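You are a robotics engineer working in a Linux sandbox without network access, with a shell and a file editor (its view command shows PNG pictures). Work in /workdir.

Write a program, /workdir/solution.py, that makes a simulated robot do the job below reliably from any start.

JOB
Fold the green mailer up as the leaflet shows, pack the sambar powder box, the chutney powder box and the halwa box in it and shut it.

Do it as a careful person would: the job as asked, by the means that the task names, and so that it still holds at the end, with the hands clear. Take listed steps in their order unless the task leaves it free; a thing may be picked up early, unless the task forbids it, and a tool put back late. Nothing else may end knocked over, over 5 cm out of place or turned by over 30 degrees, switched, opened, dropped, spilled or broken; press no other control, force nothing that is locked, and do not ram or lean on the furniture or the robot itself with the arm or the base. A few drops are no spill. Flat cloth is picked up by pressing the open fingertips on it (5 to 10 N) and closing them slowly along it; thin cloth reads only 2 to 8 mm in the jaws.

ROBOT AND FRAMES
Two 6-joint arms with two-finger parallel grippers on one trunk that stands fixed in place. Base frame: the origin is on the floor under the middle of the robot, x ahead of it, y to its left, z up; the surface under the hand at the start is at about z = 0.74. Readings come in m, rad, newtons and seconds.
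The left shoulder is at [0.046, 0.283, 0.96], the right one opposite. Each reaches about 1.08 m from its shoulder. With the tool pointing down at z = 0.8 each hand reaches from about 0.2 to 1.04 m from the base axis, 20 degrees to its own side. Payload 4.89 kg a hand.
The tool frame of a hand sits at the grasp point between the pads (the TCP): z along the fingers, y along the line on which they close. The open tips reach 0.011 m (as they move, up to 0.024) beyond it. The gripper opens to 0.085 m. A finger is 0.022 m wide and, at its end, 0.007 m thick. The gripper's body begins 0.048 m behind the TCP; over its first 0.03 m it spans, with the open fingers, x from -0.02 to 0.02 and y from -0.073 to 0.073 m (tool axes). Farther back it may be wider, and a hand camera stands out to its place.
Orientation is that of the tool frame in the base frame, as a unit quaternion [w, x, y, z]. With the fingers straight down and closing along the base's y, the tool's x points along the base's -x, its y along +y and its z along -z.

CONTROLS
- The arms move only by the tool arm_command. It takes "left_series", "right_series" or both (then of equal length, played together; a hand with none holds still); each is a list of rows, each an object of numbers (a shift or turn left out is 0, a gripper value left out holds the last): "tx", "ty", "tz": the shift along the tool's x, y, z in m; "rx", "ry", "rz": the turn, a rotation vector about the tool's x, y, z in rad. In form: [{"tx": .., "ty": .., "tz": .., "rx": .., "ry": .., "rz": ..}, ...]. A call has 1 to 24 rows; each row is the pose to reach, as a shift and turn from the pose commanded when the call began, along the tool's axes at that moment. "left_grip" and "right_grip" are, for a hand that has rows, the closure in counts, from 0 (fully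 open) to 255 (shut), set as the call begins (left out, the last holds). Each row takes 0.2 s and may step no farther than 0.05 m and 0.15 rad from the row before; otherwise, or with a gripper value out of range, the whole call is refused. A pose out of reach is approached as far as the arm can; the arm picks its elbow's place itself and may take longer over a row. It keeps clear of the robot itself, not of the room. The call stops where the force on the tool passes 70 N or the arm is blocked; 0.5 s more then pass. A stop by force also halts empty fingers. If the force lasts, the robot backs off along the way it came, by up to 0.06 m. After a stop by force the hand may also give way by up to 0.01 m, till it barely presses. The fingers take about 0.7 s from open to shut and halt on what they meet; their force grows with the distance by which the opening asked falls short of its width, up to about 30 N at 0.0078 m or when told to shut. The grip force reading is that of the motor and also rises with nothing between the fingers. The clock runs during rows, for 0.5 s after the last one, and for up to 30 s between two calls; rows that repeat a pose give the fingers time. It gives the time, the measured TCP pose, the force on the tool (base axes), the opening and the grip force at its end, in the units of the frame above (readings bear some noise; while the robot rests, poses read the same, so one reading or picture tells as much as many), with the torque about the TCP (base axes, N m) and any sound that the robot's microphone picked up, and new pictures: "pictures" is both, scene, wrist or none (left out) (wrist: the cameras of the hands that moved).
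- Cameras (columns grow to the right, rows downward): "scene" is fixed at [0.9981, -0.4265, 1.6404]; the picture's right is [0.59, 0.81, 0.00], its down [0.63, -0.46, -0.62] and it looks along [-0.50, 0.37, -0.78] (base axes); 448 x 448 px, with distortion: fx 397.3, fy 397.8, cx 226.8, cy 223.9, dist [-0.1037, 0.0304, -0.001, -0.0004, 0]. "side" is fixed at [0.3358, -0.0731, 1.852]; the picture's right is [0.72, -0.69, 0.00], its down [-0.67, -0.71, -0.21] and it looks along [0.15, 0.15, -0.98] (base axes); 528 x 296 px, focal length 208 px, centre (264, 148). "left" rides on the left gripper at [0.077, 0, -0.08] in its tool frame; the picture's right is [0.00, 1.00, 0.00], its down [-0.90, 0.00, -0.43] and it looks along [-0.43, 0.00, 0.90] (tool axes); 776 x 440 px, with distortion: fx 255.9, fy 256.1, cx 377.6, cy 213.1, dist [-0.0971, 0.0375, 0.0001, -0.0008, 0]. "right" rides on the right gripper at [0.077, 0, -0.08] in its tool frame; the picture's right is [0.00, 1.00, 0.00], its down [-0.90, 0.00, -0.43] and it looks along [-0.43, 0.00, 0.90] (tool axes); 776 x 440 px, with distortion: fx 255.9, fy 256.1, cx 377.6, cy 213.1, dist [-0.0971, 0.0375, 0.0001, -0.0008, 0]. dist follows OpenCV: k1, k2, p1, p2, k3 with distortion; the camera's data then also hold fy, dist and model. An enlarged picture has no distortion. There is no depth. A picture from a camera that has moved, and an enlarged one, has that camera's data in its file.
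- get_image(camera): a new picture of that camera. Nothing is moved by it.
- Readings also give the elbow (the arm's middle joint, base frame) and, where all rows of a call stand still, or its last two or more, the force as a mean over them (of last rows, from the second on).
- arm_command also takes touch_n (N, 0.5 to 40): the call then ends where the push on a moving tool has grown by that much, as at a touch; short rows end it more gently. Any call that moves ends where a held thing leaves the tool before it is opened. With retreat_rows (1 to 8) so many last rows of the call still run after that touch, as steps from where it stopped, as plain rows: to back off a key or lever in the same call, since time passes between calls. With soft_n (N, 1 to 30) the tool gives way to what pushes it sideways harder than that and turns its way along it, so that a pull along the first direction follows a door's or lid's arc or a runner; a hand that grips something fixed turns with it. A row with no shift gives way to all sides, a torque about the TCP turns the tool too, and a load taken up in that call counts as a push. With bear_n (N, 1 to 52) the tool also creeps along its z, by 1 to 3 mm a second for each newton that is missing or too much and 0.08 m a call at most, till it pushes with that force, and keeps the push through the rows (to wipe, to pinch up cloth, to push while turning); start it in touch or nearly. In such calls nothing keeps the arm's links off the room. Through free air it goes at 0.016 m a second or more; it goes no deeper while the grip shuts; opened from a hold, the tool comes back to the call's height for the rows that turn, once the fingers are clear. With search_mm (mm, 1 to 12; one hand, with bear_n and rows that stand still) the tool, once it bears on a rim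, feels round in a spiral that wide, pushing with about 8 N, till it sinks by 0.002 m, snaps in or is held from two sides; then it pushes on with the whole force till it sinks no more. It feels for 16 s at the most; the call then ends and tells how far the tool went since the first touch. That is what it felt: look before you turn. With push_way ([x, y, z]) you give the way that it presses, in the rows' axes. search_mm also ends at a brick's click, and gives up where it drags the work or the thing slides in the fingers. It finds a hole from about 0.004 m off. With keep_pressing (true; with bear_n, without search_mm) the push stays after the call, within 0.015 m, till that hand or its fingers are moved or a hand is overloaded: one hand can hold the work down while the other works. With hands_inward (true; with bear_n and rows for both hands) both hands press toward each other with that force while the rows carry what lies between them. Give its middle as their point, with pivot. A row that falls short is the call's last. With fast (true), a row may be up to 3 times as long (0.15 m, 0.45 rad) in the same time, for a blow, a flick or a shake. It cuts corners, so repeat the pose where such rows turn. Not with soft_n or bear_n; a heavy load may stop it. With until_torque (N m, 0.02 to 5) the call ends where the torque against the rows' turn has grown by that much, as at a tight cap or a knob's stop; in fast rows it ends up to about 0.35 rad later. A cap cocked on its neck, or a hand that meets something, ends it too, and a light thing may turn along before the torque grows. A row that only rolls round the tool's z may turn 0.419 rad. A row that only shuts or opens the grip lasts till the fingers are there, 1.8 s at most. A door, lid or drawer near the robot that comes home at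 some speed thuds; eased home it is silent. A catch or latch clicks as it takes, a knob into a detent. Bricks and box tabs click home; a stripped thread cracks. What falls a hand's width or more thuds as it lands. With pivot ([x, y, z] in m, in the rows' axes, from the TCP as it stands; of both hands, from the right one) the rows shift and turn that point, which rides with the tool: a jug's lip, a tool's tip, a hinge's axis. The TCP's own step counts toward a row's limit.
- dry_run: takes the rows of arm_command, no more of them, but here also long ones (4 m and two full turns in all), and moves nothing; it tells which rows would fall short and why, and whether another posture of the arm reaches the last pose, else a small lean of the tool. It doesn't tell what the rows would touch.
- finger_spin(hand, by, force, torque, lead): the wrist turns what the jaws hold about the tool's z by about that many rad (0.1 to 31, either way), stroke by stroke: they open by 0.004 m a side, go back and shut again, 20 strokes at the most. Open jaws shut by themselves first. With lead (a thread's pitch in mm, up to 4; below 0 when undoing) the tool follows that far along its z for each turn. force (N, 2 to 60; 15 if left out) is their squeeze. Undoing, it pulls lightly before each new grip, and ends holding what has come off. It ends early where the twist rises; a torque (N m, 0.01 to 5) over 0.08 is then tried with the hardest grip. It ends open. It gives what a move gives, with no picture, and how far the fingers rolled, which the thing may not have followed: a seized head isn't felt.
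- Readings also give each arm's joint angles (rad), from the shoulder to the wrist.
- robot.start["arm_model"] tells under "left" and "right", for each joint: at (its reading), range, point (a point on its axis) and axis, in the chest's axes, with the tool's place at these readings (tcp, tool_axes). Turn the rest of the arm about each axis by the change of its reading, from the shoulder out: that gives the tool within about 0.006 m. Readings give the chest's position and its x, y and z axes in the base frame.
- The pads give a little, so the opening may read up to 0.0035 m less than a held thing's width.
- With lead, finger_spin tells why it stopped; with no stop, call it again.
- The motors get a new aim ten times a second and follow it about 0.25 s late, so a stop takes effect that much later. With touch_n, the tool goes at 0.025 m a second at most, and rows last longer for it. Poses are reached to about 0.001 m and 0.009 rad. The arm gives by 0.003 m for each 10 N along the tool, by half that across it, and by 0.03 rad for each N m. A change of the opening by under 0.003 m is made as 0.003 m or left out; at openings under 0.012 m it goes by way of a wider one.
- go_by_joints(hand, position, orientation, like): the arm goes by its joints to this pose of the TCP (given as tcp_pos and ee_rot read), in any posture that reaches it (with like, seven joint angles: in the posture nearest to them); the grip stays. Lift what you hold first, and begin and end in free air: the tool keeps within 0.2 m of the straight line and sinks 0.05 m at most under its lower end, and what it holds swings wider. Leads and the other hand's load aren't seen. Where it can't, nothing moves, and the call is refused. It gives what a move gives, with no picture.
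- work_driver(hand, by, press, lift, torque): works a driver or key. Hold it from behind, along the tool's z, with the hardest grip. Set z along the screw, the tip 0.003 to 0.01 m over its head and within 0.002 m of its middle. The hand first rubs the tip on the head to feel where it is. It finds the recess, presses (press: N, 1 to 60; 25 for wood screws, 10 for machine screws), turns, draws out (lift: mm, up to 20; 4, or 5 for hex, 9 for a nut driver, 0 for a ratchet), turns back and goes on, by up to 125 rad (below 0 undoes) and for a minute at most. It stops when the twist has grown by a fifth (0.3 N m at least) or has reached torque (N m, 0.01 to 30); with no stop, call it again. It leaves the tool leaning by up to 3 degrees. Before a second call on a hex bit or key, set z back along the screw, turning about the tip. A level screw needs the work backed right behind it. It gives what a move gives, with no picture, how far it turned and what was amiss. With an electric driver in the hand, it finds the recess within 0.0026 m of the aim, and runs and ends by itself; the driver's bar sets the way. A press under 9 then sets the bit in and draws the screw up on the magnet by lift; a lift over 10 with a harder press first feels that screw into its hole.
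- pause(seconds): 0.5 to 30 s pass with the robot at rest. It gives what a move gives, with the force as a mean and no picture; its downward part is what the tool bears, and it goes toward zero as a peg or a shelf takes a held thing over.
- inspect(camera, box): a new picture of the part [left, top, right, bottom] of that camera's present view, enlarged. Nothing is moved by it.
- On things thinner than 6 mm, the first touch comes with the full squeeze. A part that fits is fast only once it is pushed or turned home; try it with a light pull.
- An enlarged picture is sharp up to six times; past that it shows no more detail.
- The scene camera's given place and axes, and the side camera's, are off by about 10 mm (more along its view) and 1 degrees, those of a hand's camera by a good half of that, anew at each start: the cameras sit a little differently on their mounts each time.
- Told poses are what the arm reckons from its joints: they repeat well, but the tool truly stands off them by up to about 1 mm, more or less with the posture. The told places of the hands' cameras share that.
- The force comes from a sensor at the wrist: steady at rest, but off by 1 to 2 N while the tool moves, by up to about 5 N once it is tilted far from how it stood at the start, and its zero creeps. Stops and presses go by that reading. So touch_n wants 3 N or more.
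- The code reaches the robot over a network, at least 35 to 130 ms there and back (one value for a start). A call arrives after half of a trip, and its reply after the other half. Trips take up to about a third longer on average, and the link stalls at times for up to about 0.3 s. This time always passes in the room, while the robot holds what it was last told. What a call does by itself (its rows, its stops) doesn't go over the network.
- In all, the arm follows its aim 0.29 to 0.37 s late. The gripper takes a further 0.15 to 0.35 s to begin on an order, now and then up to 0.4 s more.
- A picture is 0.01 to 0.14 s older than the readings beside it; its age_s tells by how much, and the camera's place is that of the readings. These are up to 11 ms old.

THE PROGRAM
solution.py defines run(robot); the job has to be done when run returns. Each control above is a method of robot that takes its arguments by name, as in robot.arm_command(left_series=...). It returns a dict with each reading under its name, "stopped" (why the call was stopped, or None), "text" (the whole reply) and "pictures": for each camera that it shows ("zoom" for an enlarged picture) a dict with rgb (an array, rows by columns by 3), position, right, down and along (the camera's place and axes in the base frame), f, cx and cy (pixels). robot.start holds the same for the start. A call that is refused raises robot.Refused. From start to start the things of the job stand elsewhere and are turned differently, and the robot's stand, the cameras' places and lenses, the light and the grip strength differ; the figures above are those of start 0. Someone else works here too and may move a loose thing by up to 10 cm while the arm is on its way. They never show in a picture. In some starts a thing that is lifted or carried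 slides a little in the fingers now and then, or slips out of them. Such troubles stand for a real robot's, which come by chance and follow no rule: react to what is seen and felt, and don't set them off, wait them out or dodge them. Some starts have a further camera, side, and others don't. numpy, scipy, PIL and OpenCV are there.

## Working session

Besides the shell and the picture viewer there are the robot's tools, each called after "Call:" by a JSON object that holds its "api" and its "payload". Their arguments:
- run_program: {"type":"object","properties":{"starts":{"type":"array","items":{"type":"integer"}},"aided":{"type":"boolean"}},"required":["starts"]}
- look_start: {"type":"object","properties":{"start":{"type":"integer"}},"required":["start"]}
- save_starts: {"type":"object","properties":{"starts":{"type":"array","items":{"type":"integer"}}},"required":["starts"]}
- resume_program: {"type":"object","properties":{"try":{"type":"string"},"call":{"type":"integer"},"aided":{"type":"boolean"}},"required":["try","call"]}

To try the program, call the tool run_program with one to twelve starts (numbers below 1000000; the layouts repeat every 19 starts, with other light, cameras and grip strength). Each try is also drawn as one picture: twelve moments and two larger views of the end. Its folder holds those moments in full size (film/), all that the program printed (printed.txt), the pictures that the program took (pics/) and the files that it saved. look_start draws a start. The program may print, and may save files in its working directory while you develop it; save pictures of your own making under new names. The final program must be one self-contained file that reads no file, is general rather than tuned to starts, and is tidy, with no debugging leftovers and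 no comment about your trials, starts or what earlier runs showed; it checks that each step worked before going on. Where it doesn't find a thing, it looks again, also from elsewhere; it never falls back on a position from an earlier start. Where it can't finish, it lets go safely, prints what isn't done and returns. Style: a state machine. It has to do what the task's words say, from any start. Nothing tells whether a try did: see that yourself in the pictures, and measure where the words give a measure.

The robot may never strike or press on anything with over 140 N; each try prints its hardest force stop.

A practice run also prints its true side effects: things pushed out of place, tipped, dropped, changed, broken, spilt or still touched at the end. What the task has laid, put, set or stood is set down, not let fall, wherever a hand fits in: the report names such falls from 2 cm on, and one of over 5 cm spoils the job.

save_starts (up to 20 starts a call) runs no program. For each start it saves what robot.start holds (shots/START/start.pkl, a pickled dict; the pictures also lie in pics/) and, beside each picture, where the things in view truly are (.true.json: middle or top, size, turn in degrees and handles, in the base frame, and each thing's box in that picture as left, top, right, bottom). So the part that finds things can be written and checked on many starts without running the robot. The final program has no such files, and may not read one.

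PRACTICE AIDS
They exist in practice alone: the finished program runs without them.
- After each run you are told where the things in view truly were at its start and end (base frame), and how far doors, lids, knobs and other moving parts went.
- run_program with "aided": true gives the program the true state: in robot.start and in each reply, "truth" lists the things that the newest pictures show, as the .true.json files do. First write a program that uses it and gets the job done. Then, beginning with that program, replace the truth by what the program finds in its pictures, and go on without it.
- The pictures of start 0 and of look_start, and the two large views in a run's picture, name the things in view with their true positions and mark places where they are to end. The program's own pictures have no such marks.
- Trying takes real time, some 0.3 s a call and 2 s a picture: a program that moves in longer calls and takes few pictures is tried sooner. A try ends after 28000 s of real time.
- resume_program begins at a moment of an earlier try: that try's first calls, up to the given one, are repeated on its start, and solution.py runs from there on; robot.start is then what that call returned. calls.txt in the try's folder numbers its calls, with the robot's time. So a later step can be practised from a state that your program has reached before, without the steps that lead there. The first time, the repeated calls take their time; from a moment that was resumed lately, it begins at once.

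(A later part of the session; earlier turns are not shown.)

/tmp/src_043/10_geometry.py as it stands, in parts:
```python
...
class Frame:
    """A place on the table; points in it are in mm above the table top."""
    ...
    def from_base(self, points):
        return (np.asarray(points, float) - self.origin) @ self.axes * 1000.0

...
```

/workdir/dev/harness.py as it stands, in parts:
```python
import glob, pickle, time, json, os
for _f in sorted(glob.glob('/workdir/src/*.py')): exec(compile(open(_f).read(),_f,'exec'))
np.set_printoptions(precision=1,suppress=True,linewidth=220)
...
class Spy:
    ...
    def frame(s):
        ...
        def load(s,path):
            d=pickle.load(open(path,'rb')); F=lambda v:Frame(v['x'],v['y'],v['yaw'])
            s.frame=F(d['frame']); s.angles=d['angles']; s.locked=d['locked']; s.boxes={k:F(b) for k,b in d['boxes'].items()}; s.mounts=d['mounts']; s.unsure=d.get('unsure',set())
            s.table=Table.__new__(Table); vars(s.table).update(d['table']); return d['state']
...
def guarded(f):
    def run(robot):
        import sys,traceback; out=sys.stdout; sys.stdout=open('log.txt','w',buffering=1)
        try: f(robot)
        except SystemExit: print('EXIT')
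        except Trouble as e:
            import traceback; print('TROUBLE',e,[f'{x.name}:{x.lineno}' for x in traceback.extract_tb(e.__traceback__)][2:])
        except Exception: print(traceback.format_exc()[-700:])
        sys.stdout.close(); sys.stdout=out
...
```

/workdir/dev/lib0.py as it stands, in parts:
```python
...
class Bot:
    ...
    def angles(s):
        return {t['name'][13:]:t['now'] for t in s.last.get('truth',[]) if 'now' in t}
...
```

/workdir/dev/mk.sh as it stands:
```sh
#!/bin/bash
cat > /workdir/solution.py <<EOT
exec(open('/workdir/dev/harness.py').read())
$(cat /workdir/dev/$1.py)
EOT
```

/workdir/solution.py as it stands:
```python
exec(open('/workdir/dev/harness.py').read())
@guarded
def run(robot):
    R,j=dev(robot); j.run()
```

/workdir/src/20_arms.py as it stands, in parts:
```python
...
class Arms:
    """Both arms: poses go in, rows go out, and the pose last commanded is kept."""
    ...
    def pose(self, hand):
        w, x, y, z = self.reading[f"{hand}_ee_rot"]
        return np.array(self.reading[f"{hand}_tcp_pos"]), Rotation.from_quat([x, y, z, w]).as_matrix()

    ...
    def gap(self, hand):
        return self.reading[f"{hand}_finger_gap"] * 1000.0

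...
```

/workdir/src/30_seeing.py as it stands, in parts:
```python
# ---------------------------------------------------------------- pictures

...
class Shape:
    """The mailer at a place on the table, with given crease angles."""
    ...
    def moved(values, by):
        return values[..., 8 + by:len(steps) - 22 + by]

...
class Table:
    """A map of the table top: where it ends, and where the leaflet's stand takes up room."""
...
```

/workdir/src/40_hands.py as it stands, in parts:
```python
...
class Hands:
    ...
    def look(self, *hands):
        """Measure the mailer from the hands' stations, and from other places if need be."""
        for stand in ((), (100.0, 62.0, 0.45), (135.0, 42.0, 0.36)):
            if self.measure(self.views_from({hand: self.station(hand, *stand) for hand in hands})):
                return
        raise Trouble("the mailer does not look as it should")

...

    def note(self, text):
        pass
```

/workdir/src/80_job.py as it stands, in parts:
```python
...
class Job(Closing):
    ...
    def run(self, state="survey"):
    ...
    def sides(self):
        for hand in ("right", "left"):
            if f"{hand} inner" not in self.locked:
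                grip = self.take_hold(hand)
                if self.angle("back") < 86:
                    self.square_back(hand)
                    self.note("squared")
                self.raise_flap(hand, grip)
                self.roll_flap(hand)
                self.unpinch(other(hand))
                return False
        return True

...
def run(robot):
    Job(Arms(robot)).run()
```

Call:
{"api": "run_program", "payload": {"starts": [0,1,3,5], "aided": true}}

```text
start 0: the program ran to its end; ended at 0 s after 0 calls; force stops 0; side effects: none; picture: runs/044_start0/film.png
truly, at the start (base frame, m): green mailer middle [0.574, -0.16, 0.741], turned -21.0 degrees; sambar powder box middle [0.437, 0.342, 0.75], turned 17.0 degrees; green mailer inside top [0.575, -0.157, 0.743], turned -21.0 degrees; chutney powder box middle [0.565, 0.18, 0.75], turned 4.0 degrees; halwa box middle [0.445, -0.35, 0.75], turned 136.0 degrees; green mailer front wall middle [0.541, -0.246, 0.741], turned to 0.0 degrees (shut 90.0, open 0.0); green mailer right front ear middle [0.665, -0.292, 0.741], turned to -0.0 degrees (shut 90.0, open 0.0); green mailer tuck flap middle [0.669, 0.091, 0.741], turned to -0.0 degrees (shut 90.0, open 0.0); green mailer right outer wall middle [0.705, -0.21, 0.741], turned to -0.0 degrees (shut 90.0, open 0.0); green mailer left front ear middle [0.418, -0.198, 0.741], turned to -0.0 degrees (shut 90.0, open 0.0); green mailer right wall top middle [0.737, -0.222, 0.741], turned to 0.0 degrees (shut 90.0, open 0.0); green mailer right inner wall middle [0.769, -0.235, 0.741], turned to 0.0 degrees (shut 90.0, open 0.0); green mailer left outer wall middle [0.443, -0.111, 0.741], turned to -0.0 degrees (shut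 90.0, open 0.0); green mailer back wall middle [0.606, -0.074, 0.741], turned to -0.0 degrees (shut 90.0, open 0.0); green mailer lid middle [0.638, 0.01, 0.741], turned to -0.0 degrees (shut 90.0, open 0.0); green mailer left lid wing middle [0.526, 0.054, 0.741], turned to 0.0 degrees (shut 90.0, open 0.0)
truly, at the end (base frame, m): green mailer middle [0.574, -0.16, 0.741], turned -21.0 degrees; sambar powder box middle [0.437, 0.342, 0.75], turned 17.0 degrees; green mailer inside top [0.575, -0.157, 0.743], turned -21.0 degrees; chutney powder box middle [0.565, 0.18, 0.75], turned 4.0 degrees; halwa box middle [0.445, -0.35, 0.75], turned 136.0 degrees; green mailer front wall middle [0.541, -0.246, 0.741], turned to 0.0 degrees (shut 90.0, open 0.0); green mailer right front ear middle [0.665, -0.292, 0.741], turned to -0.0 degrees (shut 90.0, open 0.0); green mailer tuck flap middle [0.669, 0.091, 0.741], turned to -0.0 degrees (shut 90.0, open 0.0); green mailer right outer wall middle [0.705, -0.21, 0.741], turned to -0.0 degrees (shut 90.0, open 0.0); green mailer left front ear middle [0.418, -0.198, 0.741], turned to -0.0 degrees (shut 90.0, open 0.0); green mailer right wall top middle [0.737, -0.222, 0.741], turned to 0.0 degrees (shut 90.0, open 0.0); green mailer right inner wall middle [0.769, -0.235, 0.741], turned to 0.0 degrees (shut 90.0, open 0.0); green mailer left outer wall middle [0.443, -0.111, 0.741], turned to -0.0 degrees (shut 90.0, open 0.0); green mailer back wall middle [0.606, -0.074, 0.741], turned to -0.0 degrees (shut 90.0, open 0.0); green mailer lid middle [0.638, 0.01, 0.741], turned to -0.0 degrees (shut 90.0, open 0.0); green mailer left lid wing middle [0.526, 0.054, 0.741], turned to 0.0 degrees (shut 90.0, open 0.0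)
truly, parts that move: green mailer front wall turns from 90 (shut) to 0 (open) degrees: 0 at the start, 0 to 0 on the way, 0 at the end; green mailer right front ear turns from 90 (shut) to 0 (open) degrees: -0 at the start, -0 to -0 on the way, -0 at the end; green mailer tuck flap turns from 90 (shut) to 0 (open) degrees: -0 at the start, -0 to -0 on the way, -0 at the end; green mailer right outer wall turns from 90 (shut) to 0 (open) degrees: -0 at the start, -0 to -0 on the way, -0 at the end; green mailer left front ear turns from 90 (shut) to 0 (open) degrees: -0 at the start, -0 to -0 on the way, -0 at the end; green mailer right wall top turns from 90 (shut) to 0 (open) degrees: 0 at the start, 0 to 0 on the way, 0 at the end; green mailer right inner wall turns from 90 (shut) to 0 (open) degrees: 0 at the start, 0 to 0 on the way, 0 at the end; green mailer left outer wall turns from 90 (shut) to 0 (open) degrees: -0 at the start, -0 to -0 on the way, -0 at the end

start 1: the program ran to its end; ended at 0 s after 0 calls; force stops 0; side effects: none; picture: runs/044_start1/film.png
truly, at the start (base frame, m): green mailer middle [0.42, -0.126, 0.741], turned -93.0 degrees; sambar powder box middle [0.406, 0.243, 0.75], turned -102.0 degrees; green mailer inside top [0.424, -0.126, 0.743], turned -93.0 degrees; chutney powder box middle [0.568, 0.171, 0.75], turned -31.0 degrees; halwa box middle [0.538, -0.467, 0.75], turned -25.0 degrees; green mailer right back ear middle [0.504, -0.262, 0.741], turned to 0.0 degrees (shut 90.0, open 0.0); green mailer right lid wing middle [0.597, -0.256, 0.741], turned to 0.0 degrees (shut 90.0, open 0.0); green mailer right wall top middle [0.411, -0.3, 0.741], turned to 0.0 degrees (shut 90.0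, open 0.0); green mailer right outer wall middle [0.413, -0.265, 0.741], turned to 0.0 degrees (shut 90.0, open 0.0); green mailer right inner wall middle [0.409, -0.334, 0.741], turned to 0.0 degrees (shut 90.0, open 0.0); green mailer left lid wing middle [0.61, -0.015, 0.741], turned to 0.0 degrees (shut 90.0, open 0.0); green mailer back wall middle [0.512, -0.13, 0.741], turned to -0.0 degrees (shut 90.0, open 0.0); green mailer left back ear middle [0.518, 0.001, 0.741], turned to 0.0 degrees (shut 90.0, open 0.0); green mailer lid middle [0.602, -0.135, 0.741], turned to -0.0 degrees (shut 90.0, open 0.0); green mailer right front ear middle [0.323, -0.252, 0.741], turned to -0.0 degrees (shut 90.0, open 0.0); green mailer left inner wall middle [0.431, 0.083, 0.741], turned to 0.0 degrees (shut 90.0, open 0.0)
truly, at the end (base frame, m): green mailer middle [0.42, -0.126, 0.741], turned -93.0 degrees; sambar powder box middle [0.406, 0.243, 0.75], turned -102.0 degrees; green mailer inside top [0.424, -0.126, 0.743], turned -93.0 degrees; chutney powder box middle [0.568, 0.171, 0.75], turned -31.0 degrees; halwa box middle [0.538, -0.467, 0.75], turned -25.0 degrees; green mailer right back ear middle [0.504, -0.262, 0.741], turned to 0.0 degrees (shut 90.0, open 0.0); green mailer right lid wing middle [0.597, -0.256, 0.741], turned to 0.0 degrees (shut 90.0, open 0.0); green mailer right wall top middle [0.411, -0.3, 0.741], turned to 0.0 degrees (shut 90.0, open 0.0); green mailer right outer wall middle [0.413, -0.265, 0.741], turned to 0.0 degrees (shut 90.0, open 0.0); green mailer right inner wall middle [0.409, -0.334, 0.741], turned to 0.0 degrees (shut 90.0, open 0.0); green mailer left lid wing middle [0.61, -0.015, 0.741], turned to 0.0 degrees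 (shut 90.0, open 0.0); green mailer back wall middle [0.512, -0.13, 0.741], turned to -0.0 degrees (shut 90.0, open 0.0); green mailer left back ear middle [0.518, 0.001, 0.741], turned to 0.0 degrees (shut 90.0, open 0.0); green mailer lid middle [0.602, -0.135, 0.741], turned to -0.0 degrees (shut 90.0, open 0.0); green mailer right front ear middle [0.323, -0.252, 0.741], turned to -0.0 degrees (shut 90.0, open 0.0); green mailer left inner wall middle [0.431, 0.083, 0.741], turned to 0.0 degrees (shut 90.0, open 0.0)
truly, parts that move: green mailer right back ear turns from 90 (shut) to 0 (open) degrees: 0 at the start, 0 to 0 on the way, 0 at the end; green mailer right lid wing turns from 90 (shut) to 0 (open) degrees: 0 at the start, 0 to 0 on the way, 0 at the end; green mailer right wall top turns from 90 (shut) to 0 (open) degrees: 0 at the start, 0 to 0 on the way, 0 at the end; green mailer right outer wall turns from 90 (shut) to 0 (open) degrees: 0 at the start, 0 to 0 on the way, 0 at the end; green mailer right inner wall turns from 90 (shut) to 0 (open) degrees: 0 at the start, 0 to 0 on the way, 0 at the end; green mailer left lid wing turns from 90 (shut) to 0 (open) degrees: 0 at the start, 0 to 0 on the way, 0 at the end; green mailer back wall turns from 90 (shut) to 0 (open) degrees: -0 at the start, -0 to -0 on the way, -0 at the end; green mailer left back ear turns from 90 (shut) to 0 (open) degrees: 0 at the start, 0 to 0 on the way, 0 at the end

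start 3: the program ran to its end; ended at 0 s after 0 calls; force stops 0; side effects: none; picture: runs/044_start3/film.png
truly, at the start (base frame, m): green mailer middle [0.471, 0.149, 0.741], turned 165.0 degrees; sambar powder box middle [0.472, 0.345, 0.75], turned 138.0 degrees; green mailer inside top [0.47, 0.145, 0.743], turned 165.0 degrees; chutney powder box middle [0.641, 0.326, 0.75], turned -23.0 degrees; halwa box middle [0.325, -0.226, 0.75], turned 158.0 degrees; green mailer left lid wing middle [0.54, -0.059, 0.741], turned to 0.0 degrees (shut 90.0, open 0.0); green mailer left back ear middle [0.575, 0.028, 0.741], turned to 0.0 degrees (shut 90.0, open 0.0); green mailer lid middle [0.424, -0.027, 0.741], turned to -0.0 degrees (shut 90.0, open 0.0); green mailer tuck flap middle [0.401, -0.111, 0.741], turned to -0.0 degrees (shut 90.0, open 0.0); green mailer front wall middle [0.495, 0.238, 0.741], turned to 0.0 degrees (shut 90.0, open 0.0); green mailer left front ear middle [0.622, 0.203, 0.741], turned to -0.0 degrees (shut 90.0, open 0.0); green mailer back wall middle [0.447, 0.06, 0.741], turned to -0.0 degrees (shut 90.0, open 0.0); green mailer left outer wall middle [0.606, 0.113, 0.741], turned to -0.0 degrees (shut 90.0, open 0.0); green mailer left wall top middle [0.64, 0.104, 0.741], turned to 0.0 degrees (shut 90.0, open 0.0); green mailer left inner wall middle [0.673, 0.095, 0.741], turned to 0.0 degrees (shut 90.0, open 0.0); green mailer right front ear middle [0.367, 0.271, 0.741], turned to -0.0 degrees (shut 90.0, open 0.0)
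truly, at the end (base frame, m): green mailer middle [0.471, 0.149, 0.741], turned 165.0 degrees; sambar powder box middle [0.472, 0.345, 0.75], turned 138.0 degrees; green mailer inside top [0.47, 0.145, 0.743], turned 165.0 degrees; chutney powder box middle [0.641, 0.326, 0.75], turned -23.0 degrees; halwa box middle [0.325, -0.226, 0.75], turned 158.0 degrees; green mailer left lid wing middle [0.54, -0.059, 0.741], turned to 0.0 degrees (shut 90.0, open 0.0); green mailer left back ear middle [0.575, 0.028, 0.741], turned to 0.0 degrees (shut 90.0, open 0.0); green mailer lid middle [0.424, -0.027, 0.741], turned to -0.0 degrees (shut 90.0, open 0.0); green mailer tuck flap middle [0.401, -0.111, 0.741], turned to -0.0 degrees (shut 90.0, open 0.0); green mailer front wall middle [0.495, 0.238, 0.741], turned to 0.0 degrees (shut 90.0, open 0.0); green mailer left front ear middle [0.622, 0.203, 0.741], turned to -0.0 degrees (shut 90.0, open 0.0); green mailer back wall middle [0.447, 0.06, 0.741], turned to -0.0 degrees (shut 90.0, open 0.0); green mailer left outer wall middle [0.606, 0.113, 0.741], turned to -0.0 degrees (shut 90.0, open 0.0); green mailer left wall top middle [0.64, 0.104, 0.741], turned to 0.0 degrees (shut 90.0, open 0.0); green mailer left inner wall middle [0.673, 0.095, 0.741], turned to 0.0 degrees (shut 90.0, open 0.0); green mailer right front ear middle [0.367, 0.271, 0.741], turned to -0.0 degrees (shut 90.0, open 0.0)
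truly, parts that move: green mailer left lid wing turns from 90 (shut) to 0 (open) degrees: 0 at the start, 0 to 0 on the way, 0 at the end; green mailer left back ear turns from 90 (shut) to 0 (open) degrees: 0 at the start, 0 to 0 on the way, 0 at the end; green mailer lid turns from 90 (shut) to 0 (open) degrees: -0 at the start, -0 to -0 on the way, -0 at the end; green mailer tuck flap turns from 90 (shut) to 0 (open) degrees: -0 at the start, -0 to -0 on the way, -0 at the end; green mailer front wall turns from 90 (shut) to 0 (open) degrees: 0 at the start, 0 to 0 on the way, 0 at the end; green mailer left front ear turns from 90 (shut) to 0 (open) degrees: -0 at the start, -0 to -0 on the way, -0 at the end; green mailer back wall turns from 90 (shut) to 0 (open) degrees: -0 at the start, -0 to -0 on the way, -0 at the end; green mailer left outer wall turns from 90 (shut) to 0 (open) degrees: -0 at the start, -0 to -0 on the way, -0 at the end

start 5: the program ran to its end; ended at 0 s after 0 calls; force stops 0; side effects: none; picture: runs/044_start5/film.png
truly, at the start (base frame, m): green mailer middle [0.387, 0.007, 0.741], turned -92.0 degrees; sambar powder box middle [0.532, 0.44, 0.75], turned 75.0 degrees; green mailer inside top [0.391, 0.007, 0.743], turned -92.0 degrees; chutney powder box middle [0.54, 0.324, 0.75], turned 85.0 degrees; halwa box middle [0.378, -0.364, 0.75], turned -172.0 degrees; green mailer right lid wing middle [0.565, -0.121, 0.741], turned to 0.0 degrees (shut 90.0, open 0.0); green mailer right back ear middle [0.472, -0.128, 0.741], turned to 0.0 degrees (shut 90.0, open 0.0); green mailer lid middle [0.569, 0.0, 0.741], turned to -0.0 degrees (shut 90.0, open 0.0); green mailer back wall middle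 [0.479, 0.003, 0.741], turned to -0.0 degrees (shut 90.0, open 0.0); green mailer tuck flap middle [0.656, -0.004, 0.741], turned to -0.0 degrees (shut 90.0, open 0.0); green mailer right outer wall middle [0.381, -0.133, 0.741], turned to -0.0 degrees (shut 90.0, open 0.0); green mailer right wall top middle [0.38, -0.168, 0.741], turned to 0.0 degrees (shut 90.0, open 0.0); green mailer right inner wall middle [0.379, -0.202, 0.741], turned to 0.0 degrees (shut 90.0, open 0.0); green mailer left lid wing middle [0.575, 0.12, 0.741], turned to 0.0 degrees (shut 90.0, open 0.0); green mailer right front ear middle [0.291, -0.121, 0.741], turned to -0.0 degrees (shut 90.0, open 0.0); green mailer left back ear middle [0.483, 0.135, 0.741], turned to 0.0 degrees (shut 90.0, open 0.0)
truly, at the end (base frame, m): green mailer middle [0.387, 0.007, 0.741], turned -92.0 degrees; sambar powder box middle [0.532, 0.44, 0.75], turned 75.0 degrees; green mailer inside top [0.391, 0.007, 0.743], turned -92.0 degrees; chutney powder box middle [0.54, 0.324, 0.75], turned 85.0 degrees; halwa box middle [0.378, -0.364, 0.75], turned -172.0 degrees; green mailer right lid wing middle [0.565, -0.121, 0.741], turned to 0.0 degrees (shut 90.0, open 0.0); green mailer right back ear middle [0.472, -0.128, 0.741], turned to 0.0 degrees (shut 90.0, open 0.0); green mailer lid middle [0.569, 0.0, 0.741], turned to -0.0 degrees (shut 90.0, open 0.0); green mailer back wall middle [0.479, 0.003, 0.741], turned to -0.0 degrees (shut 90.0, open 0.0); green mailer tuck flap middle [0.656, -0.004, 0.741], turned to -0.0 degrees (shut 90.0, open 0.0); green mailer right outer wall middle [0.381, -0.133, 0.741], turned to -0.0 degrees (shut 90.0, open 0.0); green mailer right wall top middle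 [0.38, -0.168, 0.741], turned to 0.0 degrees (shut 90.0, open 0.0); green mailer right inner wall middle [0.379, -0.202, 0.741], turned to 0.0 degrees (shut 90.0, open 0.0); green mailer left lid wing middle [0.575, 0.12, 0.741], turned to 0.0 degrees (shut 90.0, open 0.0); green mailer right front ear middle [0.291, -0.121, 0.741], turned to -0.0 degrees (shut 90.0, open 0.0); green mailer left back ear middle [0.483, 0.135, 0.741], turned to 0.0 degrees (shut 90.0, open 0.0)
truly, parts that move: green mailer right lid wing turns from 90 (shut) to 0 (open) degrees: 0 at the start, 0 to 0 on the way, 0 at the end; green mailer right back ear turns from 90 (shut) to 0 (open) degrees: 0 at the start, 0 to 0 on the way, 0 at the end; green mailer lid turns from 90 (shut) to 0 (open) degrees: -0 at the start, -0 to -0 on the way, -0 at the end; green mailer back wall turns from 90 (shut) to 0 (open) degrees: -0 at the start, -0 to -0 on the way, -0 at the end; green mailer tuck flap turns from 90 (shut) to 0 (open) degrees: -0 at the start, -0 to -0 on the way, -0 at the end; green mailer right outer wall turns from 90 (shut) to 0 (open) degrees: -0 at the start, -0 to -0 on the way, -0 at the end; green mailer right wall top turns from 90 (shut) to 0 (open) degrees: 0 at the start, 0 to 0 on the way, 0 at the end; green mailer right inner wall turns from 90 (shut) to 0 (open) degrees: 0 at the start, 0 to 0 on the way, 0 at the end
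```

```bash
cd /workdir && cat runs/044_start0/log.txt
```

```text
== survey at call 0, 0 s
Traceback (most recent call last):
  File "<string>", line 115, in run
  File "solution.py", line 4, in run
    R,j=dev(robot); j.run()
                    ~~~~~^^
  File "/workdir/src/80_job.py", line 33, in run
    moved = not getattr(self, state)()
                ~~~~~~~~~~~~~~~~~~~~^^
  File "<string>", line 95, in f
  File "/workdir/src/80_job.py", line 58, in survey
    views, nearer = [], 0.04 * (self.entered["survey"] - 1)
                                ^^^^^^^^^^^^
AttributeError: 'Dev' object has no attribute 'entered'
```

```bash
cd /workdir && sed -i 's/self.entered\["survey"\]/self.tries["survey"]/' src/80_job.py && cat > dev/build.py <<'E'
"""src/*.py -> final.py, without the notes"""
import glob,re
text='\n\n'.join(open(f).read().rstrip('\n')+'\n' for f in sorted(glob.glob('/workdir/src/*.py')))
text=text.replace('''
    def note(self, text):
        pass
''','')
text=re.sub(r'^ *self\.note\(.*\)\n','',text,flags=re.M)
assert 'note(' not in text
open('/workdir/dev/final.py','w').write(text); compile(text,'final','exec'); print(len(text.splitlines()),'lines; longest',max(map(len,text.splitlines())))
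E
cat > dev/smoke.py <<'E'
"""runs the final text on an ideal kinematic robot with stubbed seeing; catches slips of the pen and bad rows"""
import pickle,glob,sys,random
exec(open('/workdir/dev/build.py').read())
G={}; exec(compile(open('/workdir/dev/final.py').read(),'/workdir/dev/final.py','exec'),G); globals().update({k:v for k,v in G.items() if not k.startswith('__')})
st=pickle.load(open('/workdir/runs/038_start18/state051.pkl','rb')); look=pickle.load(open('/workdir/runs/043_start18/look138.pkl','rb'))
class Fake:
    class Refused(Exception): pass
    def __init__(s,p):
        s.start=pickle.load(open('/workdir/shots/18/start.pkl','rb')); s.r={k:v for k,v in s.start.items() if k!='pictures'}; s.n=0; s.t=0; s.p=p
    def arm_command(s,**k):
        s.n+=1; r=dict(s.r,stopped='touch' if 'touch_n' in k else None,text='')
        fn=[f.name for f in __import__('traceback').extract_stack()]
        if 'pick' in fn: r['stopped']=None
        if 'roll_flap' in fn and random.random()>s.p*12: r['text']='heard: click, click'
        if random.random()<s.p: r['stopped']='force'
        for h in HANDS:
            rows=k.get(h+'_series')
            if not rows: continue
            assert 1<=len(rows)<=24; p0=np.zeros(3); R0=Rotation.identity()
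            for x in rows:
                p=np.array([x['tx'],x['ty'],x['tz']]); R=Rotation.from_rotvec([x['rx'],x['ry'],x['rz']])
                assert np.linalg.norm(p-p0)<=0.05 and (R0.inv()*R).magnitude()<=0.15,(fn,p-p0); p0,R0=p,R
            w,*v=r[h+'_ee_rot']; A=Rotation.from_quat([*v,w]); r[h+'_tcp_pos']=list(r[h+'_tcp_pos']+A.apply(p0)); q=(A*R0).as_quat(); r[h+'_ee_rot']=[q[3],*q[:3]]
            if h+'_grip' in k: r[h+'_finger_gap']=0.0028 if 'pinch' in fn and k[h+'_grip']==255 else 0.085*(1-k[h+'_grip']/255)+(0.007 if 'pick' in fn else 0)
        s.t+=0.2*len(rows or k['left_series'])+0.5; s.r=r; return r
    def pause(s,seconds): s.n+=1; s.t+=seconds; return dict(s.r,text='',stopped=None)
    def get_image(s,camera): s.n+=1; return {'pictures':{camera:look['pics'][0][1]}}
def trial(p):
    inside={}
    def Tab(*a): t=Table.__new__(Table); vars(t).update(st['table']); return t
    def boxes(views,names,guesses=None,*a):
        return dict(inside) if guesses else {n:Frame(0.5,y,20) for n,y in zip(BOXES,(0.2,-0.3,0.45)) if n in names}
    G.update(fit_shape=lambda v,s,*a,**k:(s,0.9),search_blank=lambda v:Shape(Frame(0.6,-0.1,87),{}),search_angle=lambda v,s,n:Shape(s.frame,{**s.angles,n:s.angles[n]-(30 if random.random()<5*p else 0)}),search_place=lambda v,s:s,search_boxes=boxes,fit_box=lambda v,n,near,*a:(near,0.5),Table=Tab)
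    class J(Job):
        def put(s,h,n,x,*a): super().put(h,n,x,*a); inside[n]=s.frame.moved(x,3)
        def spread(s,*a):
            super().spread(*a); inside.update({n:s.frame.moved(np.sign(s.frame.from_base(b.origin)[0])*61,3) for n,b in inside.items()})
        def gather(s,*a):
            super().gather(*a); inside.update({n:s.frame.moved(s.frame.from_base(b.origin)[0]*0.85,3) for n,b in inside.items()})
    f=Fake(p); J(Arms(f)).run(); return f
f=trial(0); print(f.n,'calls',round(f.t),'s')
import io,contextlib
for k in range(int(sys.argv[1]) if sys.argv[1:] else 6):
    random.seed(k); o=io.StringIO()
    with contextlib.redirect_stdout(o): trial(0.02)
    print(o.getvalue().splitlines()[-1][:60],end=' | ')
E
time python dev/smoke.py
```

```text
1485 lines; longest 137
The mailer is folded, packed and shut.
427 calls 621 s
The mailer is folded, packed and shut. | The mailer is folded, packed and shut. | The mailer is folded, packed and shut. | The mailer is folded, packed and shut. | The mailer is folded, packed and shut. | The mailer is folded, packed and shut. | 
real	0m6.520s
user	0m5.616s
sys	0m1.084s
```

```bash
cd /workdir && rm -rf runs/044* && dev/mk.sh t4
```

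```text
(no output)
```

Call:
{"api": "run_program", "payload": {"starts": [0,1,3,5], "aided": true}}

```text
start 0: the program ran to its end; ended at 856 s after 440 calls; force stops 0; side effects: none; picture: runs/045_start0/film.png
truly, at the start (base frame, m): green mailer middle [0.574, -0.16, 0.741], turned -21.0 degrees; sambar powder box middle [0.437, 0.342, 0.75], turned 17.0 degrees; green mailer inside top [0.575, -0.157, 0.743], turned -21.0 degrees; chutney powder box middle [0.565, 0.18, 0.75], turned 4.0 degrees; halwa box middle [0.445, -0.35, 0.75], turned 136.0 degrees; green mailer front wall middle [0.541, -0.246, 0.741], turned to 0.0 degrees (shut 90.0, open 0.0); green mailer right front ear middle [0.665, -0.292, 0.741], turned to -0.0 degrees (shut 90.0, open 0.0); green mailer tuck flap middle [0.669, 0.091, 0.741], turned to -0.0 degrees (shut 90.0, open 0.0); green mailer right outer wall middle [0.705, -0.21, 0.741], turned to -0.0 degrees (shut 90.0, open 0.0); green mailer left front ear middle [0.418, -0.198, 0.741], turned to -0.0 degrees (shut 90.0, open 0.0); green mailer right wall top middle [0.737, -0.222, 0.741], turned to 0.0 degrees (shut 90.0, open 0.0); green mailer right inner wall middle [0.769, -0.235, 0.741], turned to 0.0 degrees (shut 90.0, open 0.0); green mailer left outer wall middle [0.443, -0.111, 0.741], turned to -0.0 degrees (shut 90.0, open 0.0); green mailer back wall middle [0.606, -0.074, 0.741], turned to -0.0 degrees (shut 90.0, open 0.0); green mailer lid middle [0.638, 0.01, 0.741], turned to -0.0 degrees (shut 90.0, open 0.0); green mailer left lid wing middle [0.526, 0.054, 0.741], turned to 0.0 degrees (shut 90.0, open 0.0)
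truly, at the end (base frame, m): green mailer middle [0.464, 0.0, 0.741], turned -89.0 degrees; sambar powder box middle [0.469, 0.049, 0.753], turned 3.0 degrees; green mailer inside top [0.468, 0.0, 0.743], turned -89.0 degrees; chutney powder box middle [0.47, -0.054, 0.753], turned 2.0 degrees; halwa box middle [0.473, -0.003, 0.753], turned -177.0 degrees; green mailer left wall top middle [0.462, 0.105, 0.804], turned to 91.9 degrees (shut 90.0, open 0.0); green mailer right wall top middle [0.466, -0.105, 0.805], turned to 79.9 degrees (shut 90.0, open 0.0); green mailer left lid wing middle [0.463, 0.095, 0.779], turned to 94.6 degrees (shut 90.0, open 0.0); green mailer right lid wing middle [0.467, -0.096, 0.779], turned to 92.4 degrees (shut 90.0, open 0.0); green mailer left outer wall middle [0.462, 0.109, 0.773], turned to 89.6 degrees (shut 90.0, open 0.0); green mailer right inner wall middle [0.466, -0.101, 0.775], turned to 99.4 degrees (shut 90.0, open 0.0); green mailer left inner wall middle [0.462, 0.101, 0.773], turned to 87.4 degrees (shut 90.0, open 0.0); green mailer right outer wall middle [0.466, -0.108, 0.773], turned to 89.6 degrees (shut 90.0, open 0.0); green mailer left front ear middle [0.428, 0.105, 0.772], turned to 89.5 degrees (shut 90.0, open 0.0); green mailer right front ear middle [0.433, -0.106, 0.772], turned to 89.5 degrees (shut 90.0, open 0.0); green mailer lid middle [0.465, 0.0, 0.802], turned to 91.4 degrees (shut 90.0, open 0.0)
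truly, parts that move: green mailer front wall turns from 90 (shut) to 0 (open) degrees: 0 at the start, 0 to 144.8 on the way, 89.5 at the end; green mailer right front ear turns from 90 (shut) to 0 (open) degrees: -0 at the start, -23.1 to 153.5 on the way, 89.5 at the end; green mailer tuck flap turns from 90 (shut) to 0 (open) degrees: -0 at the start, -0 to 110.6 on the way, 88.2 at the end; green mailer right outer wall turns from 90 (shut) to 0 (open) degrees: -0 at the start, -0 to 90.2 on the way, 89.6 at the end; green mailer left front ear turns from 90 (shut) to 0 (open) degrees: -0 at the start, -23.1 to 152.2 on the way, 89.5 at the end; green mailer right wall top turns from 90 (shut) to 0 (open) degrees: 0 at the start, -0.2 to 80.7 on the way, 79.9 at the end; green mailer right inner wall turns from 90 (shut) to 0 (open) degrees: 0 at the start, 0 to 114.4 on the way, 99.4 at the end; green mailer left outer wall turns from 90 (shut) to 0 (open) degrees: -0 at the start, -0.1 to 90.4 on the way, 89.6 at the end

start 1: the program ran to its end; ended at 401 s after 284 calls; force stops 0; side effects: none; picture: runs/045_start1/film.png
truly, at the start (base frame, m): green mailer middle [0.42, -0.126, 0.741], turned -93.0 degrees; sambar powder box middle [0.406, 0.243, 0.75], turned -102.0 degrees; green mailer inside top [0.424, -0.126, 0.743], turned -93.0 degrees; chutney powder box middle [0.568, 0.171, 0.75], turned -31.0 degrees; halwa box middle [0.538, -0.467, 0.75], turned -25.0 degrees; green mailer right back ear middle [0.504, -0.262, 0.741], turned to 0.0 degrees (shut 90.0, open 0.0); green mailer right lid wing middle [0.597, -0.256, 0.741], turned to 0.0 degrees (shut 90.0, open 0.0); green mailer right wall top middle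 [0.411, -0.3, 0.741], turned to 0.0 degrees (shut 90.0, open 0.0); green mailer right outer wall middle [0.413, -0.265, 0.741], turned to 0.0 degrees (shut 90.0, open 0.0); green mailer right inner wall middle [0.409, -0.334, 0.741], turned to 0.0 degrees (shut 90.0, open 0.0); green mailer left lid wing middle [0.61, -0.015, 0.741], turned to 0.0 degrees (shut 90.0, open 0.0); green mailer back wall middle [0.512, -0.13, 0.741], turned to -0.0 degrees (shut 90.0, open 0.0); green mailer left back ear middle [0.518, 0.001, 0.741], turned to 0.0 degrees (shut 90.0, open 0.0); green mailer lid middle [0.602, -0.135, 0.741], turned to -0.0 degrees (shut 90.0, open 0.0); green mailer right front ear middle [0.323, -0.252, 0.741], turned to -0.0 degrees (shut 90.0, open 0.0); green mailer left inner wall middle [0.431, 0.083, 0.741], turned to 0.0 degrees (shut 90.0, open 0.0)
truly, at the end (base frame, m): green mailer middle [0.42, -0.126, 0.741], turned -93.0 degrees; sambar powder box middle [0.372, 0.247, 0.75], turned -107.0 degrees; green mailer inside top [0.424, -0.126, 0.743], turned -93.0 degrees; chutney powder box middle [0.568, 0.171, 0.75], turned -31.0 degrees; halwa box middle [0.538, -0.467, 0.75], turned -25.0 degrees; green mailer left inner wall middle [0.431, 0.083, 0.741], turned to 0.0 degrees (shut 90.0, open 0.0); green mailer left wall top middle [0.429, 0.049, 0.741], turned to 0.0 degrees (shut 90.0, open 0.0); green mailer right outer wall middle [0.413, -0.265, 0.741], turned to 0.0 degrees (shut 90.0, open 0.0); green mailer right wall top middle [0.411, -0.3, 0.741], turned to 0.0 degrees (shut 90.0, open 0.0); green mailer right inner wall middle [0.409, -0.334, 0.741], turned to 0.0 degrees (shut 90.0, open 0.0); green mailer right front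 ear middle [0.323, -0.252, 0.741], turned to -0.0 degrees (shut 90.0, open 0.0); green mailer left outer wall middle [0.428, 0.014, 0.741], turned to -0.0 degrees (shut 90.0, open 0.0); green mailer left front ear middle [0.337, 0.011, 0.741], turned to -0.0 degrees (shut 90.0, open 0.0); green mailer right back ear middle [0.504, -0.262, 0.741], turned to 0.0 degrees (shut 90.0, open 0.0); green mailer front wall middle [0.329, -0.121, 0.741], turned to 0.0 degrees (shut 90.0, open 0.0); green mailer left back ear middle [0.518, 0.001, 0.741], turned to 0.0 degrees (shut 90.0, open 0.0)
truly, parts that move: green mailer right back ear turns from 90 (shut) to 0 (open) degrees: 0 at the start, 0 to 0 on the way, 0 at the end; green mailer right lid wing turns from 90 (shut) to 0 (open) degrees: 0 at the start, 0 to 0 on the way, 0 at the end; green mailer right wall top turns from 90 (shut) to 0 (open) degrees: 0 at the start, 0 to 0 on the way, 0 at the end; green mailer right outer wall turns from 90 (shut) to 0 (open) degrees: 0 at the start, 0 to 0 on the way, 0 at the end; green mailer right inner wall turns from 90 (shut) to 0 (open) degrees: 0 at the start, 0 to 0 on the way, 0 at the end; green mailer left lid wing turns from 90 (shut) to 0 (open) degrees: 0 at the start, 0 to 0 on the way, 0 at the end; green mailer back wall turns from 90 (shut) to 0 (open) degrees: -0 at the start, -0 to -0 on the way, -0 at the end; green mailer left back ear turns from 90 (shut) to 0 (open) degrees: 0 at the start, 0 to 0 on the way, 0 at the end

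start 3: the program ran to its end; ended at 344 s after 252 calls; force stops 0; side effects: none; picture: runs/045_start3/film.png
truly, at the start (base frame, m): green mailer middle [0.471, 0.149, 0.741], turned 165.0 degrees; sambar powder box middle [0.472, 0.345, 0.75], turned 138.0 degrees; green mailer inside top [0.47, 0.145, 0.743], turned 165.0 degrees; chutney powder box middle [0.641, 0.326, 0.75], turned -23.0 degrees; halwa box middle [0.325, -0.226, 0.75], turned 158.0 degrees; green mailer left lid wing middle [0.54, -0.059, 0.741], turned to 0.0 degrees (shut 90.0, open 0.0); green mailer left back ear middle [0.575, 0.028, 0.741], turned to 0.0 degrees (shut 90.0, open 0.0); green mailer lid middle [0.424, -0.027, 0.741], turned to -0.0 degrees (shut 90.0, open 0.0); green mailer tuck flap middle [0.401, -0.111, 0.741], turned to -0.0 degrees (shut 90.0, open 0.0); green mailer front wall middle [0.495, 0.238, 0.741], turned to 0.0 degrees (shut 90.0, open 0.0); green mailer left front ear middle [0.622, 0.203, 0.741], turned to -0.0 degrees (shut 90.0, open 0.0); green mailer back wall middle [0.447, 0.06, 0.741], turned to -0.0 degrees (shut 90.0, open 0.0); green mailer left outer wall middle [0.606, 0.113, 0.741], turned to -0.0 degrees (shut 90.0, open 0.0); green mailer left wall top middle [0.64, 0.104, 0.741], turned to 0.0 degrees (shut 90.0, open 0.0); green mailer left inner wall middle [0.673, 0.095, 0.741], turned to 0.0 degrees (shut 90.0, open 0.0); green mailer right front ear middle [0.367, 0.271, 0.741], turned to -0.0 degrees (shut 90.0, open 0.0)
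truly, at the end (base frame, m): green mailer middle [0.471, 0.149, 0.741], turned 165.0 degrees; sambar powder box middle [0.476, 0.405, 0.75], turned -180.0 degrees; green mailer inside top [0.47, 0.145, 0.743], turned 165.0 degrees; chutney powder box middle [0.642, 0.405, 0.75], turned 0.0 degrees; halwa box middle [0.377, -0.212, 0.75], turned 161.0 degrees; green mailer tuck flap middle [0.401, -0.111, 0.741], turned to -0.0 degrees (shut 90.0, open 0.0); green mailer lid middle [0.424, -0.027, 0.741], turned to -0.0 degrees (shut 90.0, open 0.0); green mailer right lid wing middle [0.307, 0.003, 0.741], turned to 0.0 degrees (shut 90.0, open 0.0); green mailer left lid wing middle [0.54, -0.059, 0.741], turned to 0.0 degrees (shut 90.0, open 0.0); green mailer right front ear middle [0.367, 0.271, 0.741], turned to -0.0 degrees (shut 90.0, open 0.0); green mailer right outer wall middle [0.336, 0.185, 0.741], turned to -0.0 degrees (shut 90.0, open 0.0); green mailer front wall middle [0.495, 0.238, 0.741], turned to 0.0 degrees (shut 90.0, open 0.0); green mailer right wall top middle [0.302, 0.194, 0.741], turned to -0.0 degrees (shut 90.0, open 0.0); green mailer back wall middle [0.447, 0.06, 0.741], turned to -0.0 degrees (shut 90.0, open 0.0); green mailer right inner wall middle [0.269, 0.203, 0.741], turned to -0.0 degrees (shut 90.0, open 0.0); green mailer right back ear middle [0.32, 0.096, 0.741], turned to 0.0 degrees (shut 90.0, open 0.0)
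truly, parts that move: green mailer left lid wing turns from 90 (shut) to 0 (open) degrees: 0 at the start, 0 to 0 on the way, 0 at the end; green mailer left back ear turns from 90 (shut) to 0 (open) degrees: 0 at the start, 0 to 0 on the way, 0 at the end; green mailer lid turns from 90 (shut) to 0 (open) degrees: -0 at the start, -0 to -0 on the way, -0 at the end; green mailer tuck flap turns from 90 (shut) to 0 (open) degrees: -0 at the start, -0 to -0 on the way, -0 at the end; green mailer front wall turns from 90 (shut) to 0 (open) degrees: 0 at the start, 0 to 0 on the way, 0 at the end; green mailer left front ear turns from 90 (shut) to 0 (open) degrees: -0 at the start, -0 to -0 on the way, -0 at the end; green mailer back wall turns from 90 (shut) to 0 (open) degrees: -0 at the start, -0 to -0 on the way, -0 at the end; green mailer left outer wall turns from 90 (shut) to 0 (open) degrees: -0 at the start, -0 to -0 on the way, -0 at the end

start 5: the program ran to its end; ended at 234 s after 224 calls; force stops 0; side effects: none; picture: runs/045_start5/film.png
truly, at the start (base frame, m): green mailer middle [0.387, 0.007, 0.741], turned -92.0 degrees; sambar powder box middle [0.532, 0.44, 0.75], turned 75.0 degrees; green mailer inside top [0.391, 0.007, 0.743], turned -92.0 degrees; chutney powder box middle [0.54, 0.324, 0.75], turned 85.0 degrees; halwa box middle [0.378, -0.364, 0.75], turned -172.0 degrees; green mailer right lid wing middle [0.565, -0.121, 0.741], turned to 0.0 degrees (shut 90.0, open 0.0); green mailer right back ear middle [0.472, -0.128, 0.741], turned to 0.0 degrees (shut 90.0, open 0.0); green mailer lid middle [0.569, 0.0, 0.741], turned to -0.0 degrees (shut 90.0, open 0.0); green mailer back wall middle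 [0.479, 0.003, 0.741], turned to -0.0 degrees (shut 90.0, open 0.0); green mailer tuck flap middle [0.656, -0.004, 0.741], turned to -0.0 degrees (shut 90.0, open 0.0); green mailer right outer wall middle [0.381, -0.133, 0.741], turned to -0.0 degrees (shut 90.0, open 0.0); green mailer right wall top middle [0.38, -0.168, 0.741], turned to 0.0 degrees (shut 90.0, open 0.0); green mailer right inner wall middle [0.379, -0.202, 0.741], turned to 0.0 degrees (shut 90.0, open 0.0); green mailer left lid wing middle [0.575, 0.12, 0.741], turned to 0.0 degrees (shut 90.0, open 0.0); green mailer right front ear middle [0.291, -0.121, 0.741], turned to -0.0 degrees (shut 90.0, open 0.0); green mailer left back ear middle [0.483, 0.135, 0.741], turned to 0.0 degrees (shut 90.0, open 0.0)
truly, at the end (base frame, m): green mailer middle [0.387, 0.007, 0.741], turned -92.0 degrees; sambar powder box middle [0.532, 0.44, 0.75], turned 75.0 degrees; green mailer inside top [0.391, 0.007, 0.743], turned -92.0 degrees; chutney powder box middle [0.54, 0.324, 0.75], turned 85.0 degrees; halwa box middle [0.378, -0.364, 0.75], turned -172.0 degrees; green mailer left outer wall middle [0.393, 0.147, 0.741], turned to -0.0 degrees (shut 90.0, open 0.0); green mailer right outer wall middle [0.381, -0.133, 0.741], turned to -0.0 degrees (shut 90.0, open 0.0); green mailer right wall top middle [0.38, -0.168, 0.741], turned to 0.0 degrees (shut 90.0, open 0.0); green mailer left wall top middle [0.394, 0.182, 0.741], turned to 0.0 degrees (shut 90.0, open 0.0); green mailer left front ear middle [0.302, 0.143, 0.741], turned to -0.0 degrees (shut 90.0, open 0.0); green mailer right front ear middle [0.291, -0.121, 0.741], turned to -0.0 degrees (shut 90.0, open 0.0); green mailer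 right inner wall middle [0.379, -0.202, 0.741], turned to 0.0 degrees (shut 90.0, open 0.0); green mailer left inner wall middle [0.395, 0.216, 0.741], turned to 0.0 degrees (shut 90.0, open 0.0); green mailer right back ear middle [0.472, -0.128, 0.741], turned to 0.0 degrees (shut 90.0, open 0.0); green mailer left back ear middle [0.483, 0.135, 0.741], turned to 0.0 degrees (shut 90.0, open 0.0); green mailer front wall middle [0.295, 0.011, 0.741], turned to 0.0 degrees (shut 90.0, open 0.0)
truly, parts that move: green mailer right lid wing turns from 90 (shut) to 0 (open) degrees: 0 at the start, 0 to 0 on the way, 0 at the end; green mailer right back ear turns from 90 (shut) to 0 (open) degrees: 0 at the start, 0 to 0 on the way, 0 at the end; green mailer lid turns from 90 (shut) to 0 (open) degrees: -0 at the start, -0 to -0 on the way, -0 at the end; green mailer back wall turns from 90 (shut) to 0 (open) degrees: -0 at the start, -0 to -0 on the way, -0 at the end; green mailer tuck flap turns from 90 (shut) to 0 (open) degrees: -0 at the start, -0 to -0 on the way, -0 at the end; green mailer right outer wall turns from 90 (shut) to 0 (open) degrees: -0 at the start, -0 to -0 on the way, -0 at the end; green mailer right wall top turns from 90 (shut) to 0 (open) degrees: 0 at the start, 0 to 0 on the way, 0 at the end; green mailer right inner wall turns from 90 (shut) to 0 (open) degrees: 0 at the start, 0 to 0 on the way, 0 at the end
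```

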